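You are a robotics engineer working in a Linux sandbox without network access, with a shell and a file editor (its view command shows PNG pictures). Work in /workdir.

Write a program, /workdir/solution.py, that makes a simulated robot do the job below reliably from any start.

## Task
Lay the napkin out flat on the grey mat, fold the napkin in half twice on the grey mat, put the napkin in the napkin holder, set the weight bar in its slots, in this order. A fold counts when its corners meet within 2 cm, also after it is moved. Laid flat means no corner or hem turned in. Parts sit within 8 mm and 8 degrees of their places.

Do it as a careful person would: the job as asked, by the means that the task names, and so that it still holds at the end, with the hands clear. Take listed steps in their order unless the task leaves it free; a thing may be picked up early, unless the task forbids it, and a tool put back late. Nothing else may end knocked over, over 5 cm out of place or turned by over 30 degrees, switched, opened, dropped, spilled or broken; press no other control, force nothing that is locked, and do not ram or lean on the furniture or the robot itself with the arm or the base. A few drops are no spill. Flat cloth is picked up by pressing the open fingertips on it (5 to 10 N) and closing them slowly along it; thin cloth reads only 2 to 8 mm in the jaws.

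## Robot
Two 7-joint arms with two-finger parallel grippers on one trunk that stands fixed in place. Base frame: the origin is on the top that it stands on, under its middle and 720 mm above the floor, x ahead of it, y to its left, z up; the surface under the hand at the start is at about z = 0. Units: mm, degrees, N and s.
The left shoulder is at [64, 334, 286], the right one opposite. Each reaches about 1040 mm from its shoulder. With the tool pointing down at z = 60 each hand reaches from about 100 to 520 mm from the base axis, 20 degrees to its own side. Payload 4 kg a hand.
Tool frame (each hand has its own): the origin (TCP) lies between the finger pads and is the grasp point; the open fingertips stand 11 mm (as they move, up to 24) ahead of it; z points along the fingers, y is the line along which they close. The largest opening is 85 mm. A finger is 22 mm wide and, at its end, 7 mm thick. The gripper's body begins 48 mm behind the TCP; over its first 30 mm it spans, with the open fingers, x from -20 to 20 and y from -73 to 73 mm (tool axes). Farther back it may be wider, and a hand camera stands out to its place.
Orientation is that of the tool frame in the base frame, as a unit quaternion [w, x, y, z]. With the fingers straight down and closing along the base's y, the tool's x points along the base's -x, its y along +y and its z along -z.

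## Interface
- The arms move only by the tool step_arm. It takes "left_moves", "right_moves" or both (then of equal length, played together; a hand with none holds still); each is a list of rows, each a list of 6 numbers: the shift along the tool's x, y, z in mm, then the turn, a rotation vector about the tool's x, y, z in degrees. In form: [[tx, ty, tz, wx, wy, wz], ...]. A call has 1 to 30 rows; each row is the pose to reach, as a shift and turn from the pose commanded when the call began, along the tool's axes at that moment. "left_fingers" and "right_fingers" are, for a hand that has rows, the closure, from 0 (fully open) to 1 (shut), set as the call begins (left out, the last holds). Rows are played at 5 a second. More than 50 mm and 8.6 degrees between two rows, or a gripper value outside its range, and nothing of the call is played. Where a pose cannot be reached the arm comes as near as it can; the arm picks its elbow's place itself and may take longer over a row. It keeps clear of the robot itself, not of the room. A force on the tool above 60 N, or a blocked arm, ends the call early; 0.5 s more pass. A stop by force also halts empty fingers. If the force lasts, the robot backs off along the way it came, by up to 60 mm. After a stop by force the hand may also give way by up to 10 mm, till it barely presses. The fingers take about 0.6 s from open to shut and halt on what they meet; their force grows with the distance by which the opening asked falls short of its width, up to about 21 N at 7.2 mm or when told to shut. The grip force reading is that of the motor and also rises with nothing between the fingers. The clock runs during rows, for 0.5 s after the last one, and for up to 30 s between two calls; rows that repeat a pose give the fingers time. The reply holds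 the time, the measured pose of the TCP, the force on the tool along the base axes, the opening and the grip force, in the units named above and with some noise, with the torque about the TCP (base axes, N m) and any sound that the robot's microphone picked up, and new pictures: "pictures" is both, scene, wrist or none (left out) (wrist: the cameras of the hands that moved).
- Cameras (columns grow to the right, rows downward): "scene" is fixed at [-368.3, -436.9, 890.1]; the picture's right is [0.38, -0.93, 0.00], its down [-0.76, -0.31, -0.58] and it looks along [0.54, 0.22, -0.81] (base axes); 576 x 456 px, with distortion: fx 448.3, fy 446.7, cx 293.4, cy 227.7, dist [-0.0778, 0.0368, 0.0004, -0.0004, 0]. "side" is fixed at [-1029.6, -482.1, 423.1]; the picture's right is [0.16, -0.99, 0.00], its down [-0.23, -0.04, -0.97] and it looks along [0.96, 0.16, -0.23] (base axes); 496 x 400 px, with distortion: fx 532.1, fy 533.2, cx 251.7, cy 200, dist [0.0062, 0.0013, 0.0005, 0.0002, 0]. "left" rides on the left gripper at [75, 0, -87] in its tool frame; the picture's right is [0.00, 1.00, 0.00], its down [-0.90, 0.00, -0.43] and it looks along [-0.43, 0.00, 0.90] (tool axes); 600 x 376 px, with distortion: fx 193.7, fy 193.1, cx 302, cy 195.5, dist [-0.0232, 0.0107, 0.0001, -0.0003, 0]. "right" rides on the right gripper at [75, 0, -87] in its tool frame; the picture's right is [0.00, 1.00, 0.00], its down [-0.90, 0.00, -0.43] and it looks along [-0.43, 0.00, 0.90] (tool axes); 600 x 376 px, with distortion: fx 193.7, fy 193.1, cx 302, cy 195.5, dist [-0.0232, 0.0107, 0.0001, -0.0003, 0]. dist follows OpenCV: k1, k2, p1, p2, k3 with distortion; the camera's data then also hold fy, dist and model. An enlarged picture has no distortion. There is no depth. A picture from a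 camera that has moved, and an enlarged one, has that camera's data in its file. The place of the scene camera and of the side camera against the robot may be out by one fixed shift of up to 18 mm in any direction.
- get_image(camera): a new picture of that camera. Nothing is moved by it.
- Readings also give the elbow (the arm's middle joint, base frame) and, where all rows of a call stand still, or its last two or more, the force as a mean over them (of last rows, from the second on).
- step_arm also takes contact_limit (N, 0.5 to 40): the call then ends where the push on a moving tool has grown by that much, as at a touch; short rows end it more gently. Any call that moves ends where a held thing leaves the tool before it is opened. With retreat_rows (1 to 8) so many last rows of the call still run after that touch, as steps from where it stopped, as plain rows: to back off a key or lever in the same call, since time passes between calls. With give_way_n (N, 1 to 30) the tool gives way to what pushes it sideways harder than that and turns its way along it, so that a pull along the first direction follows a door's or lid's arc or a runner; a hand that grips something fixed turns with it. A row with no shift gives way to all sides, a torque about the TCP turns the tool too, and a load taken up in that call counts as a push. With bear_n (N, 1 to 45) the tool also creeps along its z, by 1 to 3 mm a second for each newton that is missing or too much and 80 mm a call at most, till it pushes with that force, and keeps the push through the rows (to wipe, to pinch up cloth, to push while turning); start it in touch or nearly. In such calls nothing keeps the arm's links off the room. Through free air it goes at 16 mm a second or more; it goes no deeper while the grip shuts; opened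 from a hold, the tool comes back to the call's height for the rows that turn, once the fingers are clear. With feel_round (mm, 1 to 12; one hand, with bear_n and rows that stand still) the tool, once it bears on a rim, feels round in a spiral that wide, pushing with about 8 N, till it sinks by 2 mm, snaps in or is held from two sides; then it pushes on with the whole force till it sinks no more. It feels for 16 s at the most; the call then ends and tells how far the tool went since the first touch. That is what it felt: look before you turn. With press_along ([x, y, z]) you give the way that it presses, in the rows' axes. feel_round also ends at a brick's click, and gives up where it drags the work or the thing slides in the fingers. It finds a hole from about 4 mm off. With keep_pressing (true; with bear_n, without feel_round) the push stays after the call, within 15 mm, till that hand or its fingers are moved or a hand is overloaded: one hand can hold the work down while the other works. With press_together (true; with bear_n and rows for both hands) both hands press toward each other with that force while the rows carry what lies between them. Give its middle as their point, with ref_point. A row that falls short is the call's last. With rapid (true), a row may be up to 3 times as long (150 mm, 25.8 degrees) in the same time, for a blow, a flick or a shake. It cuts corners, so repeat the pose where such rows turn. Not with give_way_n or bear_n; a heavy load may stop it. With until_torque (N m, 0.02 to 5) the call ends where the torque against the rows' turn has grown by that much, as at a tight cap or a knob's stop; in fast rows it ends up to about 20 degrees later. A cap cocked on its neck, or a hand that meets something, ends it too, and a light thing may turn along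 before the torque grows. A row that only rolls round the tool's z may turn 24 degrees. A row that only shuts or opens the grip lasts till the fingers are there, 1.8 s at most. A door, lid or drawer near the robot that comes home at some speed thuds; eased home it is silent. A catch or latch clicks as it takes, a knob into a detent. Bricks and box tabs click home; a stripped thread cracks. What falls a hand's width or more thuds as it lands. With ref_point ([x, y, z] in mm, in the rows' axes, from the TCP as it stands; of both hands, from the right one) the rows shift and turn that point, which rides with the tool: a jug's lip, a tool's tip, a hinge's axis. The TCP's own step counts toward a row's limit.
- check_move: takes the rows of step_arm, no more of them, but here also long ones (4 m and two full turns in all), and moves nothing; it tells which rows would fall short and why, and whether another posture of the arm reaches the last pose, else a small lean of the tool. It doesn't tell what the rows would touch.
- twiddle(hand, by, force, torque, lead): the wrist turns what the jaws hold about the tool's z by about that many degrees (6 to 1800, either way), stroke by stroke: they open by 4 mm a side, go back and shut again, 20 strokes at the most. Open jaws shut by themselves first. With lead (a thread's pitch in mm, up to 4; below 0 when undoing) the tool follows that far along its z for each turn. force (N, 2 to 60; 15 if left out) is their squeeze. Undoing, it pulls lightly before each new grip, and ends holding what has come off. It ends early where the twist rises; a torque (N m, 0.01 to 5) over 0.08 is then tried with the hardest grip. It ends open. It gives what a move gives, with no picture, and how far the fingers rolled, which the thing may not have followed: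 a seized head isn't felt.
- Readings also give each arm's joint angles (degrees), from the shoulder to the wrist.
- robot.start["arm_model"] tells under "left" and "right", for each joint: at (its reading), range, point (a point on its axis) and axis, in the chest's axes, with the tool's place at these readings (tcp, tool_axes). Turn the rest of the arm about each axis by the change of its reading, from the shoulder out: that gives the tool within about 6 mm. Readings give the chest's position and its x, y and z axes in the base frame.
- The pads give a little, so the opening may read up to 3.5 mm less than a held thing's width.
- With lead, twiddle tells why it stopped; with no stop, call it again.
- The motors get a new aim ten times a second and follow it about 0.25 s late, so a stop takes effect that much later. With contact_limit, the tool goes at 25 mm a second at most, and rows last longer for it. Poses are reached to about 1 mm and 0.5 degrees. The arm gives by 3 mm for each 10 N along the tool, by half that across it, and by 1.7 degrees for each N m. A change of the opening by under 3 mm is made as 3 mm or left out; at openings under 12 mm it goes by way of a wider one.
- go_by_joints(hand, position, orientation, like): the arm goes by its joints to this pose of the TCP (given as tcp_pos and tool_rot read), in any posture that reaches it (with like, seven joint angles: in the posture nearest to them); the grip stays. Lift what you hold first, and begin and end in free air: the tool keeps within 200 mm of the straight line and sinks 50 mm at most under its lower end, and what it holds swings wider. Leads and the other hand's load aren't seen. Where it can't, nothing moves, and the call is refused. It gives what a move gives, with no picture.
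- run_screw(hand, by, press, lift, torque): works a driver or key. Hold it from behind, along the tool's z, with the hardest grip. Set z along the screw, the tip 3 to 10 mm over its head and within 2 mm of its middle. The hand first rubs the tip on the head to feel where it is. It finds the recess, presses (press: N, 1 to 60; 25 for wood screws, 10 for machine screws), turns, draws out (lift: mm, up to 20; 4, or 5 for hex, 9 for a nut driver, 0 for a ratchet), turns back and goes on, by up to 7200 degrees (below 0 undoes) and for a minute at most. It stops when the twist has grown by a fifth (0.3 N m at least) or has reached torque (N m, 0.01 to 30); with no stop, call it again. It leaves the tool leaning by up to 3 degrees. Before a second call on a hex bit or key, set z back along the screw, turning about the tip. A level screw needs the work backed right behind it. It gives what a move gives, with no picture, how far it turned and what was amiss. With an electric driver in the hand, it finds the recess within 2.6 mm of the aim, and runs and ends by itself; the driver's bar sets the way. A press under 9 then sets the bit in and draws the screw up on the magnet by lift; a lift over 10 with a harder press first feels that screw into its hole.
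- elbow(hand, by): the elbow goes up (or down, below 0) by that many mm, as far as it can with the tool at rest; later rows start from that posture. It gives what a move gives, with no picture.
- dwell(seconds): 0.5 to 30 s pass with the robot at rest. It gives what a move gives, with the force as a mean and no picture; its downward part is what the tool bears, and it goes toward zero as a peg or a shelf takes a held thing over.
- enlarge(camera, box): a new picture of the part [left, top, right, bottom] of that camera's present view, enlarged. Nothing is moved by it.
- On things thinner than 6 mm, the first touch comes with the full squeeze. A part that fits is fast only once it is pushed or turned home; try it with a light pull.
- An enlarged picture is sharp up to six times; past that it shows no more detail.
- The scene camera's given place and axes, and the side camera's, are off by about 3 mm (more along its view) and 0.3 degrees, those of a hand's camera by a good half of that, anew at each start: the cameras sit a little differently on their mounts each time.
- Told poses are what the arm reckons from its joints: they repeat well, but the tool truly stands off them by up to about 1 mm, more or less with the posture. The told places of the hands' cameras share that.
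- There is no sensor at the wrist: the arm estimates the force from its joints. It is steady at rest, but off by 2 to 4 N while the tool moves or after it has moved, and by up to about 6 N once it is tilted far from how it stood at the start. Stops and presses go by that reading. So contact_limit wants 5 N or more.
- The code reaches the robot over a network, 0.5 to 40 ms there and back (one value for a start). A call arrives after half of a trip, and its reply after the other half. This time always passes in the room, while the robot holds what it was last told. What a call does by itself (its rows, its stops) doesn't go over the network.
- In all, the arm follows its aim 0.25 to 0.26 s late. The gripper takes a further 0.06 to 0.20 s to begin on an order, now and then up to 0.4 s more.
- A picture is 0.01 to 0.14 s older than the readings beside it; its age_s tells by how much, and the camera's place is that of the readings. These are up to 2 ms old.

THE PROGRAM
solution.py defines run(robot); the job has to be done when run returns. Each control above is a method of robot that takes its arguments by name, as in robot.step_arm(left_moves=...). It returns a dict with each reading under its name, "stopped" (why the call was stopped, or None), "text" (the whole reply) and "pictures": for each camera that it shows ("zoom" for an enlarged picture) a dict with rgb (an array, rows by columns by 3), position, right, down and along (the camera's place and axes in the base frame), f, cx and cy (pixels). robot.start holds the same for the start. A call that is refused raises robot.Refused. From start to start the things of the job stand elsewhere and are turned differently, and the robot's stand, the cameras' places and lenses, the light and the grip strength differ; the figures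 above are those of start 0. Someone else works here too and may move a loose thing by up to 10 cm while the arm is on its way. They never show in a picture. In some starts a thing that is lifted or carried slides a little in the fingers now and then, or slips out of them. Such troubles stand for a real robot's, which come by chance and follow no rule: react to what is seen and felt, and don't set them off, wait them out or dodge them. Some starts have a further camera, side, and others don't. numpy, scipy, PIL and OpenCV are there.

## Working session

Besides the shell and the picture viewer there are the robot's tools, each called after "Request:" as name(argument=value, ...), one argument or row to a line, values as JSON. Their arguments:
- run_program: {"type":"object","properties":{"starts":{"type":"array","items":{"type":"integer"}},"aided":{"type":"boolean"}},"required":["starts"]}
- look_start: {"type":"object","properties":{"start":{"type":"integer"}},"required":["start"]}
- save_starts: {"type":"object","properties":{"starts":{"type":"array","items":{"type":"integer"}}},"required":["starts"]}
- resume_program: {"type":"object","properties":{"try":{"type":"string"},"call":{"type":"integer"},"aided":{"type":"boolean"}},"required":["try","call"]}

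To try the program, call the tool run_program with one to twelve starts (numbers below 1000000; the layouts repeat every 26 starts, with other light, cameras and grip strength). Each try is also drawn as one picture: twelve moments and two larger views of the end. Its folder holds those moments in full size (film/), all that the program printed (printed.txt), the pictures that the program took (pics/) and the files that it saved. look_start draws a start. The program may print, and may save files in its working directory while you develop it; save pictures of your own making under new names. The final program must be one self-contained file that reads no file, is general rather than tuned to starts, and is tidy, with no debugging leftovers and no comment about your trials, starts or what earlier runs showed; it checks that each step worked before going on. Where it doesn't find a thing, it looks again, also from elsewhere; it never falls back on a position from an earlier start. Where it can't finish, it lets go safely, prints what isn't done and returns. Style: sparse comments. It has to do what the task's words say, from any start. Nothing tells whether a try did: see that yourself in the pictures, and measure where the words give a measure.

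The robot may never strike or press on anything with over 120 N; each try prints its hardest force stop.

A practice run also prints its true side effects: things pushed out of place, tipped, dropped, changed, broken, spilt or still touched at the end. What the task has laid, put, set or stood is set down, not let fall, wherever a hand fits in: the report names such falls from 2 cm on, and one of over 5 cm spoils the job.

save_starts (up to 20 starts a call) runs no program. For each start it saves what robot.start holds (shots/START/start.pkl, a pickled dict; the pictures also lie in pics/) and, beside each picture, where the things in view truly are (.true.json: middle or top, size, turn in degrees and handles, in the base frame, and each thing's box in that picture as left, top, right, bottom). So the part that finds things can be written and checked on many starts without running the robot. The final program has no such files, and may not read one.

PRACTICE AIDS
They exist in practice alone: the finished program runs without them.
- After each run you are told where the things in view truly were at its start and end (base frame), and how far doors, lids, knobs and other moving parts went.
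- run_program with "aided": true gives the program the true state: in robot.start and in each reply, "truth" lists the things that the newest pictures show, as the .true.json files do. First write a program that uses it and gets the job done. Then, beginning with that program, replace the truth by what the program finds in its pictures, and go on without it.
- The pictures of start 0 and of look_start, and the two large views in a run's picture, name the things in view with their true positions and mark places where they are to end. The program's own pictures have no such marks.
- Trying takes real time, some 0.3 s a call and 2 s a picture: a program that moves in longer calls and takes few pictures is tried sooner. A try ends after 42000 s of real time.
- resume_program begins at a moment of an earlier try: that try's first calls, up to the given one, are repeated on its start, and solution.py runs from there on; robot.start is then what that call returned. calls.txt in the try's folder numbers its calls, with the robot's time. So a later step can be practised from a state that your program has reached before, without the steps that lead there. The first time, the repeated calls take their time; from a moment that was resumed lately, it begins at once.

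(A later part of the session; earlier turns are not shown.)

View /workdir/w/m0.png

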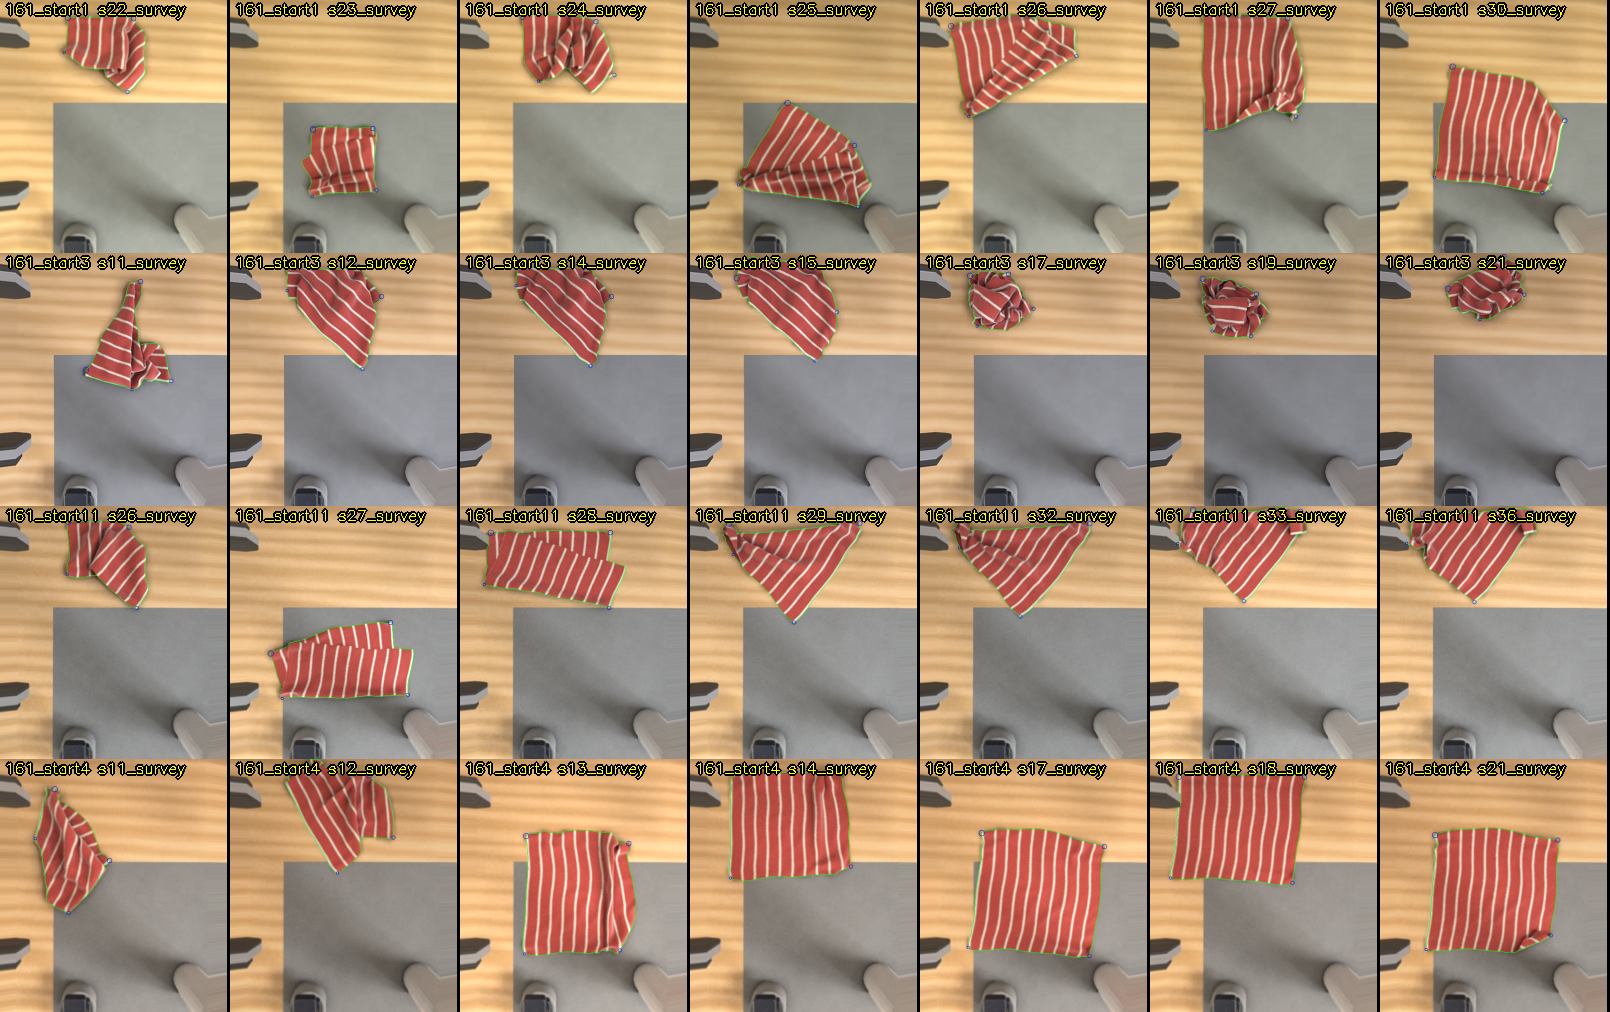

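```bash
cd /workdir && wc -l src/*.py && cat mk.sh && cat src/a_core.py
```

```text
  187 src/a_core.py
  275 src/b_see.py
  100 src/c_hands.py
  487 src/d_job.py
 1049 total
cd /workdir
if [ -n "$1" ]; then cat src/*.py w/dev.py > solution.py; [ -f "$1" ] && cat "$1" >> solution.py; else cat src/*.py > solution.py; fi
python3 -m py_compile solution.py && wc -l solution.py
"""Lay a napkin flat, fold it twice, put it in its holder and set the weight bar on it."""
from contextlib import suppress
from itertools import combinations

import cv2
import numpy as np
from scipy.spatial.transform import Rotation

HANDS = ('left', 'right')
TIP = 24.0                                 # shut fingertips ahead of the TCP
WRIST = 333.0                              # wrist behind the shut fingertips
CAMERA = np.array([75.0, 0.0, -87.0])      # hand camera in the tool frame
OPENING = 85.0
BASES = {'left': np.array([60.0, 330.0]), 'right': np.array([60.0, -330.0])}
BASE_RADIUS = 46.0                         # of the arms' feet and of the trunk's foot
HOVER = 75.0

SIDE = 375.0                               # of the napkin
BITE, INSET = 31.0, 7.5                    # cloth gathered at a corner; fingers' middle from the side hem
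DEPTH = 31.0                               # of a grip on the faces of the cloth
GRIP = 16.0                                # from the corner, for the second fold
HELD = 33.0                                # cloth between the pads once they have shut
STAGGER = 6.0                              # of the first fold's layers; the second fold takes it up
MAT = [(0, 230, 260)]                      # shapes seen from above, as boxes: offset, half length, half width
HOLDER = [(0, 117.5, 117.5)]
BAR = [(-68, 54, 5), (68, 54, 5), (-124.7, 3.3, 14), (124.7, 3.3, 14)]
KNOB = [(0, 11, 11)]
RIM, POSTS = 20.0, 42.0                    # heights of the holder
PARK = np.array([600.0, -570.0])           # for the bar, clear of the folding and the carrying


class Failed(Exception):
    """A step did not work."""


class Unclear(Failed):
    """A picture does not show what was looked for."""


def unit(v):
    v = np.asarray(v, float)
    return v / max(np.linalg.norm(v), 1e-9)


def heading(v):
    return float(np.degrees(np.arctan2(v[1], v[0])))


def direction(degrees):
    return np.array([np.cos(np.radians(degrees)), np.sin(np.radians(degrees))])


def left_of(v):
    return np.array([-v[1], v[0]])


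def wrap(degrees, low, period=180.0):
    return (degrees - low) % period + low


def at(p, z):
    return np.array([p[0], p[1], z], float)


def each(value, hand):
    return value[hand] if isinstance(value, dict) else value


def tool(yaw, toward=180.0, lean=0.0):
    """Fingers down, closing along the heading yaw + 90, their tips swung to the heading `toward`."""
    axis = at(-left_of(direction(toward)), 0)
    turn = Rotation.from_rotvec(axis * lean, degrees=True) * Rotation.from_euler('z', yaw, degrees=True)
    return turn.as_matrix() @ np.diag([-1.0, 1.0, -1.0])


def slanted(yaw=0.0):
    """The tool leaning so that its camera looks straight down."""
    return tool(yaw, yaw + 180, 25)


def on_knob(p, yaw, height):
    """The pose in which the hand holds the weight bar with its foot at that height."""
    R = slanted(yaw)
    return at(p, height + 24) + 9 * R[:, 2], R


def reachable(hand, p, yaw, free=False):
    """The most upright tool that reaches p; unless free, it leans only about its closing axis."""
    out = np.asarray(p[:2]) - BASES[hand]
    back = unit(out) if free else direction(yaw) * np.sign(direction(yaw) @ out)
    leans = [lean for lean in range(41) if np.linalg.norm(out + back * WRIST * np.sin(np.radians(lean))) > 268]
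    return tool(yaw, heading(-back), min(leans, default=40))


def touch_height(R, opening):
    """Height of the shut fingertips' place at which the fingers meet the table."""
    drawn_back = np.interp(opening, [0, 40, 50, 65, 85], [0, 0, 1.5, 5, 12])
    return 11 * abs(R[2, 0]) + (7 + opening / 2) * abs(R[2, 1]) + drawn_back * R[2, 2]


class Arms:
    """Moves the hands; a pose is (place of the shut fingertips, rotation matrix)."""

    def __init__(self, robot):
        self.robot = robot
        self.now = robot.start
        self.shut = dict.fromkeys(HANDS, False)

    def pose(self, hand):
        w, x, y, z = self.now[hand + '_tool_rot']
        R = Rotation.from_quat([x, y, z, w]).as_matrix()
        return np.array(self.now[hand + '_tcp_pos'], float) + TIP * R[:, 2], R

    def tip(self, hand):
        return self.pose(hand)[0]

    def width(self, hand):
        return self.now[hand + '_grip_width']

    def force(self, hand):
        return np.array(self.now[hand + '_wrist_force'], float)

    def step(self, rows, opening=None, **options):
        for hand, moves in rows.items():
            options[hand + '_moves'] = moves
            if opening is not None:
                options[hand + '_fingers'] = float(1 - each(opening, hand) / OPENING)
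                self.shut[hand] = each(opening, hand) == 0
        self.now = self.robot.step_arm(**options)
        stopped = self.now['stopped']
        if stopped and 'held thing' not in stopped and 'contact_limit' not in options:
            raise Failed('an arm was stopped: ' + stopped)
        return not stopped

    def stay(self, hands, rows=1, **options):
        return self.step({hand: [[0.0] * 6] * rows for hand in hands}, **options)

    def move(self, routes, pace=44.0, **options):
        """Takes each hand through its list of poses, in step with the other. False if it was stopped."""
        paths = {hand: [self.pose(hand)] for hand in routes}
        for leg in range(max(map(len, routes.values()))):
            legs, count = {}, 1
            for hand, route in routes.items():
                p0, R0 = paths[hand][-1]
                p1, R1 = route[min(leg, len(route) - 1)]
                turn = Rotation.from_matrix(R0.T @ R1).as_rotvec()
                legs[hand] = p0, p1 - p0, R0, turn
                count = max(count, np.linalg.norm(p1 - p0) / pace, np.degrees(np.linalg.norm(turn)) / 7.8)
            count = int(np.ceil(count))
            for hand, (p0, shift, R0, turn) in legs.items():
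                paths[hand] += [(p0 + shift * k / count, R0 @ Rotation.from_rotvec(turn * k / count).as_matrix())
                                for k in range(1, count + 1)]
        total = len(next(iter(paths.values())))
        for first in range(1, total, 30):
            rows = {hand: self.rows(hand, path[first:first + 30]) for hand, path in paths.items()}
            if not self.step(rows, **options):
                return False
            if any(np.linalg.norm(self.tip(hand) - path[:first + 30][-1][0]) > 18 for hand, path in paths.items()):
                raise Failed('an arm could not reach its place')
        return True

    def rows(self, hand, path):
        p0, R0 = self.pose(hand)
        return [[*map(float, R0.T @ (p - TIP * R[:, 2] - p0 + TIP * R0[:, 2])),
                 *map(float, Rotation.from_matrix(R0.T @ R).as_rotvec(degrees=True))] for p, R in path]

    def swing(self, hand, pose, like):
        """Goes to a pose by the joints, in the posture nearest to the given angles."""
        p, R = pose
        x, y, z, w = map(float, Rotation.from_matrix(R).as_quat())
        self.now = self.robot.go_by_joints(hand=hand, position=list(map(float, p - TIP * R[:, 2])), orientation=[w, x, y, z], like=like)
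        if self.now['stopped']:
            raise Failed('an arm was stopped: ' + self.now['stopped'])

    def raise_elbows(self):
        for hand in HANDS:
            if abs(self.now[hand + '_joint angles'][2]) > 55:
                self.now = self.robot.elbow(hand=hand, by=300)

    def shift(self, shifts, **options):
        return self.move({hand: [(self.tip(hand) + d, self.pose(hand)[1])] for hand, d in shifts.items()}, **options)


def camera_pose(place, R):
    return np.asarray(place, float) - R @ CAMERA + TIP * R[:, 2], R
```

```bash
cd /workdir && cat src/b_see.py
```

```text
def project(picture, points):
    axes = np.array([picture['right'], picture['down'], picture['along']], float)
    q = (np.asarray(points, float) - picture['position']) @ axes.T
    x, y = (q[..., i] / np.maximum(q[..., 2], 1e-3) for i in (0, 1))
    if picture.get('dist') is not None:
        k1, k2, p1, p2, k3 = picture['dist']
        r2 = np.minimum(x * x + y * y, 6.0)
        k = 1 + r2 * (k1 + r2 * (k2 + r2 * k3))
        x, y = (x * k + 2 * p1 * x * y + p2 * (r2 + 2 * x * x), y * k + p1 * (r2 + 2 * y * y) + 2 * p2 * x * y)
    return np.stack([picture['cx'] + picture['f'] * x, picture['cy'] + picture.get('fy', picture['f']) * y], -1)


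def disc(radius):
    return cv2.getStructuringElement(cv2.MORPH_ELLIPSE, (2 * int(radius) + 1,) * 2)


def opened(mask, radius):
    return cv2.morphologyEx(mask.astype(np.uint8), cv2.MORPH_OPEN, disc(radius)) > 0


def closed(mask, radius):
    return cv2.morphologyEx(mask.astype(np.uint8), cv2.MORPH_CLOSE, disc(radius)) > 0


def grown(mask, radius):
    return cv2.dilate(mask.astype(np.uint8), disc(radius)) > 0


def largest(mask):
    count, labels, stats, _ = cv2.connectedComponentsWithStats(mask.astype(np.uint8))
    return labels == 1 + np.argmax(stats[1:, cv2.CC_STAT_AREA]) if count > 1 else mask


class Plan:
    """A picture redrawn as seen from straight above, on a level plane; rows run along x, columns along y."""

    def __init__(self, picture, low, high, z=0.0, cell=1.5, fingers=False):
        self.low, self.cell = np.array(low, float), cell
        x, y = np.meshgrid(np.arange(low[0], high[0], cell), np.arange(low[1], high[1], cell), indexing='ij')
        self.xy = np.stack([x, y], -1)
        uv = project(picture, np.stack([x, y, np.full_like(x, z)], -1)).astype(np.float32)
        height, width = picture['rgb'].shape[:2]
        self.seen = self.clear = (uv > 1).all(-1) & (uv < [width - 2, height - 2]).all(-1)
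        if fingers:
            u, v = (uv - [picture['cx'], picture['cy']]).transpose(2, 0, 1) / picture['f']
            self.clear = self.seen & ((v < 0.05) | (np.abs(u) > 0.6 + v))
        self.rgb = cv2.remap(np.asarray(picture['rgb'], np.float32), uv[..., 0], uv[..., 1], cv2.INTER_LINEAR,
                             borderMode=cv2.BORDER_REPLICATE) + 4

    def outline(self, mask):
        contours, _ = cv2.findContours(mask.astype(np.uint8), cv2.RETR_EXTERNAL, cv2.CHAIN_APPROX_NONE)
        return max(contours, key=len)[:, 0, ::-1] * self.cell + self.low

    def wood(self):
        """About one on the wooden top, about zero on everything grey, black or red."""
        yellow = cv2.GaussianBlur(self.rgb[..., 1] - self.rgb[..., 2], (0, 0), 0.7)
        low, high = np.percentile(yellow[self.seen], (15, 92))
        return np.clip((yellow - low) / max(high - low, 10), 0, 0.8) / 0.8

    def match(self, values, boxes, yaws, where=True):
        """Score, place and heading at which a shape stands out best; a box is (offset, half length, half width)."""
        half = int((max(np.hypot(abs(offset) + a, b) for offset, a, b in boxes) + 10) / self.cell)
        grid = np.stack(np.mgrid[-half:half + 1, -half:half + 1], -1).astype(np.float32) * self.cell
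        best = (-np.inf, None, None)
        for yaw in yaws:
            u, v = grid @ direction(yaw), grid @ left_of(direction(yaw))
            inside = np.max([np.minimum(a - abs(u - offset), b - abs(v)) for offset, a, b in boxes], 0)
            shape = np.clip(inside / self.cell + 0.5, 0, 1).astype(np.float32)
            kernel = shape - cv2.GaussianBlur(shape, (0, 0), 5 / self.cell)
            score = cv2.filter2D(values.astype(np.float32), -1, kernel / (kernel * shape).sum())
            score = np.where(where, score, -1)
            index = np.unravel_index(np.argmax(score), score.shape)
            if score[index] > best[0]:
                best = float(score[index]), self.xy[index].copy(), float(yaw)
        return best

    def corner(self, mask, guess, outward, reach=45.0):
        """The mask's corner near a guess and the directions of its two hems, the clockwise one first."""
        contours, _ = cv2.findContours(mask.astype(np.uint8), cv2.RETR_EXTERNAL, cv2.CHAIN_APPROX_NONE)
        cells = np.concatenate([np.zeros((0, 2), int)] + [c[:, 0, ::-1] for c in contours if len(c) > 80])
        points = cells[~grown(~self.clear, 5 / self.cell)[tuple(cells.T)]] * self.cell + self.low
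        near = points[np.linalg.norm(points - guess, axis=1) < reach]
        if len(near) < 20:
            return None
        tip = near[np.argmax(near @ outward)]
        away = np.linalg.norm(points - tip, axis=1)
        lines = []
        for side in (1, -1):
            hem = points[(away > 7) & (away < 36) & (side * (points - tip) @ left_of(outward) > 0)]
            if len(hem) < 10:
                return None
            line = cv2.fitLine(hem.astype(np.float32), cv2.DIST_HUBER, 1.0, 0.01, 0.01)[:, 0].astype(float)
            lines.append((line[2:], line[:2] * np.sign(line[:2] @ (line[2:] - tip))))
        (a, u), (b, v) = lines
        if abs(u @ v) > 0.6:
            return None
        crossing = a + np.linalg.solve(np.array([u, -v]).T, b - a)[0] * u
        return (crossing if np.linalg.norm(crossing - tip) < 8 else tip), u, v

    def edge(self, mask, p, way, half=6.0):
        """The point at which a line from p leaves the mask for good."""
        offsets = self.xy[mask] - p
        along = offsets[np.abs(offsets @ left_of(way)) < half] @ way
        if len(along) < 30:
            raise Failed('the napkin is not where it was expected')
        return p + way * np.sort(along)[-int(half / self.cell)]

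    def stripes(self):
        return opened(self.cloth() & ~self.red(), 1.5 / self.cell)

    def first_stripe(self, p, way):
        """How far from p the middle of the first stripe lies that crosses a line, or None."""
        offsets = self.xy[self.stripes()] - p
        along = offsets[(np.abs(offsets @ left_of(way)) < 8) & (offsets @ way > 22) & (offsets @ way < 75)] @ way
        if len(along) * self.cell ** 2 < 50:
            return None
        return np.median(along[along < np.percentile(along, 5) + 10])

    def top_corner(self, guess, along, across, stripe):
        """The uppermost layer's corner, told by where its first stripe ends; both directions point inward."""
        lengths, widths = np.arange(50, -35, -1.0), np.arange(-24, 24.1, 0.5)
        cells = (guess + lengths[:, None, None] * along + (stripe + widths[:, None]) * across - self.low) / self.cell
        rows = cv2.remap(self.stripes().astype(np.uint8), *cells.astype(np.float32).transpose(2, 0, 1)[::-1], cv2.INTER_NEAREST) > 0
        if not rows[0].any():
            return None
        track = [min(widths[rows[0]], key=abs)]
        for row in rows:
            near = widths[row & (np.abs(widths - track[-1]) < 8)]
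            if len(near) < 6:
                break
            track.append(near.mean())
            if len(track) > 9 and abs(track[-1] - track[-5]) > 2.8:
                del track[-2:]
                break
        return guess + lengths[len(track) - 2] * along + track[-4] * across if len(track) > 8 else None

    def red(self):
        r, g, b = np.log(cv2.GaussianBlur(self.rgb, (0, 0), 0.7)).transpose(2, 0, 1)
        return (r + b - 2 * g > 0.26) & (r - g > 0.3) & (r > np.log(35)) & self.seen

    def cloth(self):
        """The red cloth together with its light stripes."""
        red = opened(self.red(), 1)
        if not red.any():
            return red
        r, g, b = cv2.GaussianBlur(self.rgb, (0, 0), 0.7).transpose(2, 0, 1).copy()
        spread = 6 / self.cell
        shade = cv2.GaussianBlur(r * red, (0, 0), spread) / (cv2.GaussianBlur(red.astype(np.float32), (0, 0), spread) + 1e-6)
        stripes = b > 1.2 * cv2.morphologyEx(b, cv2.MORPH_OPEN, disc(10 / self.cell))
        stripes &= grown(red, 10 / self.cell) & self.seen & (r > 0.88 * shade)
        inner = stripes & closed(red, 6 / self.cell)
        stripes &= g / b < 1.07 * np.median((g / b)[inner if inner.any() else red])
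        return opened(closed(red | stripes, 4.5 / self.cell), 4.5 / self.cell)


def solid(plan):
    return 1 - plan.wood()


def slender(mat):
    """Marks what is narrow: on the wood by its want of yellow, on the mat by its brightness."""
    def feature(plan):
        def share(values):
            return values / (cv2.medianBlur(np.clip(values, 0, 255).astype(np.uint8), 2 * int(17 / plan.cell) + 1) + 4.0)
        on_mat = (np.abs(plan.xy - mat) < np.add(MAT[0][1:], 3)).all(-1)
        on_table = (plan.xy[..., 0] < 725) & (plan.xy[..., 1] > mat[1] - 595)
        grey, yellow = share(plan.rgb.mean(-1) + 4), share(cv2.GaussianBlur(plan.rgb[..., 1] - plan.rgb[..., 2], (0, 0), 0.7) + 4)
        return np.clip(np.where(on_mat, 2 * np.abs(grey - 1), 1 - yellow), 0, 0.5) * on_table
    return feature


def locate(picture, feature, boxes, z, low, high, yaws):
    """Finds a shape whose middle lies between two points, at first roughly and then finely."""
    size = max(np.hypot(abs(offset) + a, b) for offset, a, b in boxes) + 20
    for cell in (2.0, 0.8):
        plan = Plan(picture, np.subtract(low, size), np.add(high, size), z, cell)
        where = ((plan.xy >= low) & (plan.xy <= high)).all(-1)
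        score, place, yaw = plan.match(feature(plan), boxes, yaws, where)
        low, high, yaws = place - 5, place + 5, yaw + np.arange(-1.5, 1.6, 0.25)
    return score, place, yaw


def polygon_area(points):
    x, y = points[..., 0], points[..., 1]
    return (x * np.roll(y, -1, -1) - y * np.roll(x, -1, -1)).sum(-1) / 2


class Cloth:
    """The napkin's outline. Corners go near-left, near-right, far-right, far-left; side i starts at corner i."""

    def __init__(self, plan, mask):
        self.outline = plan.outline(mask)
        if polygon_area(self.outline) < 0:
            self.outline = self.outline[::-1]
        self.area = polygon_area(self.outline)
        self.contour = self.outline.astype(np.float32)
        hull = cv2.approxPolyDP(cv2.convexHull(self.contour), 2.0, True)[:, 0].astype(float)
        if len(hull) < 4:
            hull = cv2.convexHull(self.contour)[:, 0].astype(float)
        fours = hull[np.array(list(combinations(range(len(hull)), 4)))]
        four = fours[np.argmax(np.abs(polygon_area(fours)))]
        if polygon_area(four) < 0:
            four = four[::-1]
        sides = np.array([unit(v) for v in np.roll(four, -1, 0) - four])
        self.corners = np.roll(four, -np.argmax(np.roll(sides[:, 1], 2) - sides[:, 1]), 0)
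        self.lengths = np.linalg.norm(np.roll(self.corners, -1, 0) - self.corners, axis=1)
        self.centre = self.corners.mean(0)
        self.square = np.array([self.sharp_corner(i) for i in range(4)])
        near_left, near_right, far_right, far_left = self.square
        self.far = unit(far_left + far_right - near_left - near_right - left_of(far_left + near_left - far_right - near_right))

    def measures(self, width, depth, slack, fill):
        """Whether the outline is a rectangle of about that size."""
        diagonals = np.linalg.norm(self.corners[:2] - self.corners[2:], axis=1)
        return (np.all(np.abs(self.lengths - [width, depth] * 2) < slack) and np.ptp(diagonals) < 2 * slack
                and self.area > fill * width * depth)

    def flat(self):
        """Whether it lies open, with no corner or hem turned in."""
        sides = np.linalg.norm(np.roll(self.square, -1, 0) - self.square, axis=1)
        return (self.measures(SIDE, SIDE, 24, 0.935) and sides.min() > SIDE - 20
                and all(self.depth(p) > -10 for p in self.square))

    def ends(self, far):
        """The left and the right end of the far or the near side, at least a hand's width apart."""
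        left, right = self.corners[[3, 2] if far else [0, 1]]
        if left[1] - right[1] < 150:
            out = self.outline[:, 0] * (1 if far else -1)
            tip = self.outline[np.argmax(out)]
            other = self.outline[np.argmax(out + 10 * np.minimum(np.abs(self.outline[:, 1] - tip[1]), 180))]
            right, left = sorted((tip, other), key=lambda p: p[1])
        return {'left': left, 'right': right}

    def middle(self):
        moments = cv2.moments(self.contour)
        return np.array([moments['m10'], moments['m01']]) / moments['m00']

    def side_points(self, i):
        a, b = (np.argmin(np.linalg.norm(self.outline - self.corners[k % 4], axis=1)) for k in (i, i + 1))
        return np.roll(self.outline, -a, 0)[:(b - a) % len(self.outline) + 1]

    def sharp_corner(self, i):
        """Where the two hems that meet at a corner cross."""
        lines = []
        for side in (i - 1, i):
            points = self.side_points(side)
            away = np.linalg.norm(points - self.corners[i], axis=1)
            points = points[(away > 10) & (away < 60)].astype(np.float32)
            if len(points) < 5:
                return self.corners[i]
            lines.append(cv2.fitLine(points, cv2.DIST_HUBER, 1.5, 0.01, 0.01)[:, 0].astype(float))
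        a, b = lines
        t = np.linalg.lstsq(np.array([a[:2], -b[:2]]).T, b[2:] - a[2:], rcond=1e-2)[0]
        crossing = a[2:] + t[0] * a[:2]
        return crossing if np.linalg.norm(crossing - self.corners[i]) < 15 else self.corners[i]

    def depth(self, p):
        """How far p lies inside the outline."""
        return cv2.pointPolygonTest(self.contour, (float(p[0]), float(p[1])), True)

    def inside(self, p, depth):
        """The first point from p toward the middle that lies so deep inside the outline."""
        way = unit(self.centre - p)
        for t in np.arange(0, np.linalg.norm(self.centre - p), 2.0):
            if self.depth(p + t * way) >= depth:
                return p + t * way
        return self.centre

    def hem(self, corner, side, reach=70.0):
        """The direction in which a side leaves one of its corners."""
        points = self.side_points(side)
        near = np.linalg.norm(points - self.corners[corner], axis=1) < reach
        return unit(points[near].mean(0) - self.corners[corner])
```

```bash
cd /workdir && cat src/c_hands.py
```

```text
class Hands(Arms):
    """What the fingers can do with cloth. Goals map a hand to (place on the table, rotation matrix)."""

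    def hover(self, goals, opening=None, height=HOVER, **options):
        self.move({hand: [(at(p, height), R)] for hand, (p, R) in goals.items()}, opening=opening, pictures='wrist', **options)

    def rise(self, hands, height=HOVER, **options):
        self.move({hand: [(at(self.tip(hand), height), self.pose(hand)[1])] for hand in hands}, **options)

    def press(self, goals, opening, force=8.0, level=0.0):
        """Sets the fingertips down; gives the height at which each hand found the cloth."""
        lowest = {hand: touch_height(R, each(opening, hand)) for hand, (_, R) in goals.items()}
        self.move({hand: [(at(p, level + z + lowest[hand]), R) for z in (25, 1.5)] for hand, (p, R) in goals.items()}, pace=25)
        for _ in range(5):
            self.stay(goals, 2, bear_n=force)
            if all(-self.force(hand) @ self.pose(hand)[1][:, 2] > force - 2.5 for hand in goals):
                break
        return {hand: self.tip(hand)[2] - lowest[hand] for hand in goals}

    def glide(self, goals, opening, floors, **options):
        self.move({hand: [(at(p, floors[hand] + touch_height(R, each(opening, hand))), R)] for hand, (p, R) in goals.items()},
                  opening=opening, **options)

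    def drag(self, starts, ends, pace=20, force=8.0, level=0.0):
        """Presses shut fingers on the cloth and slides it."""
        self.hover(starts, 0)
        self.glide(ends, 0, self.press(starts, 0, force, level), pace=pace)
        self.shift({hand: -70 * self.pose(hand)[1][:, 2] for hand in ends})

    def pinch(self, goals, opening):
        """Gathers a ridge of cloth in each hand."""
        self.press(goals, opening)
        self.stay(goals, 1, bear_n=8.0, opening=0)
        self.settle(goals)

    def settle(self, hands):
        """A ridge that wedges the fingers settles when they let go and shut again."""
        for opening in (24, 32, 40):
            wedged = [hand for hand in hands if self.width(hand) > 5.5]
            if wedged:
                self.stay(wedged, 1, opening=opening)
                self.stay(wedged, 1, opening=0)
        self.check_grip(hands)

    def holds(self, hand):
        return self.shut[hand] and self.width(hand) > 0.6

    def check_grip(self, hands):
        if not all(self.holds(hand) for hand in hands):
            raise Failed('the fingers are empty')

    def carry(self, routes, **options):
        if not self.move(routes, **options):
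            self.stay(routes)
            self.check_grip(routes)
            self.move({hand: route[-1:] for hand, route in routes.items()}, **options)
        self.check_grip(routes)

    def stretch(self, span):
        """Takes the hands apart, to a span or till the cloth between them is taut. Gives the span reached."""
        def apart(by, **options):
            return self.shift({'left': (0, by / 2, 0), 'right': (0, -by / 2, 0)}, **options)
        slack = span - (self.tip('left') - self.tip('right'))[1]
        if slack > 3 and not apart(slack, pace=2.5, contact_limit=8.0):
            apart(-9)
            span = (self.tip('left') - self.tip('right'))[1]
        self.check_grip(HANDS)
        return span

    def plan(self, hand, middle, level=1.5, reach=110):
        """The surroundings of a point in the hand's newest picture."""
        return Plan(self.now['pictures'][hand], middle - reach, middle + reach, level, 0.75, fingers=True)

    def corner(self, hand, guess, outward, level=1.5):
        plan = self.plan(hand, guess, level)
        found = plan.corner(plan.cloth(), guess, unit(outward))
        if found is None:
            raise Unclear('a corner of the napkin is not where it was expected')
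        return found


class Edge:
    """The side of the napkin that the hands work on: its outward direction, and each hand's end and yaw."""

    def __init__(self, out, left, yaws):
        self.out, self.sides, self.yaws = out, {'left': left, 'right': -left}, yaws

    def place(self, hand, corner, ahead, inset=INSET):
        return corner + ahead * self.out - inset * self.sides[hand]

    def goals(self, corners, ahead, inset=INSET, lean=0.0):
        return {hand: (self.place(hand, p, each(ahead, hand), each(inset, hand)), tool(self.yaws[hand], heading(-self.out), each(lean, hand)))
                for hand, p in corners.items()}

    def route(self, corners, *stations):
        """Poses beside the corners; a station is (how far ahead, height, lean of the tips against that way)."""
        return {hand: [(at(self.place(hand, p, each(ahead, hand)), each(z, hand)), tool(self.yaws[hand], heading(-self.out), each(lean, hand)))
                       for ahead, z, lean in stations] for hand, p in corners.items()}
```

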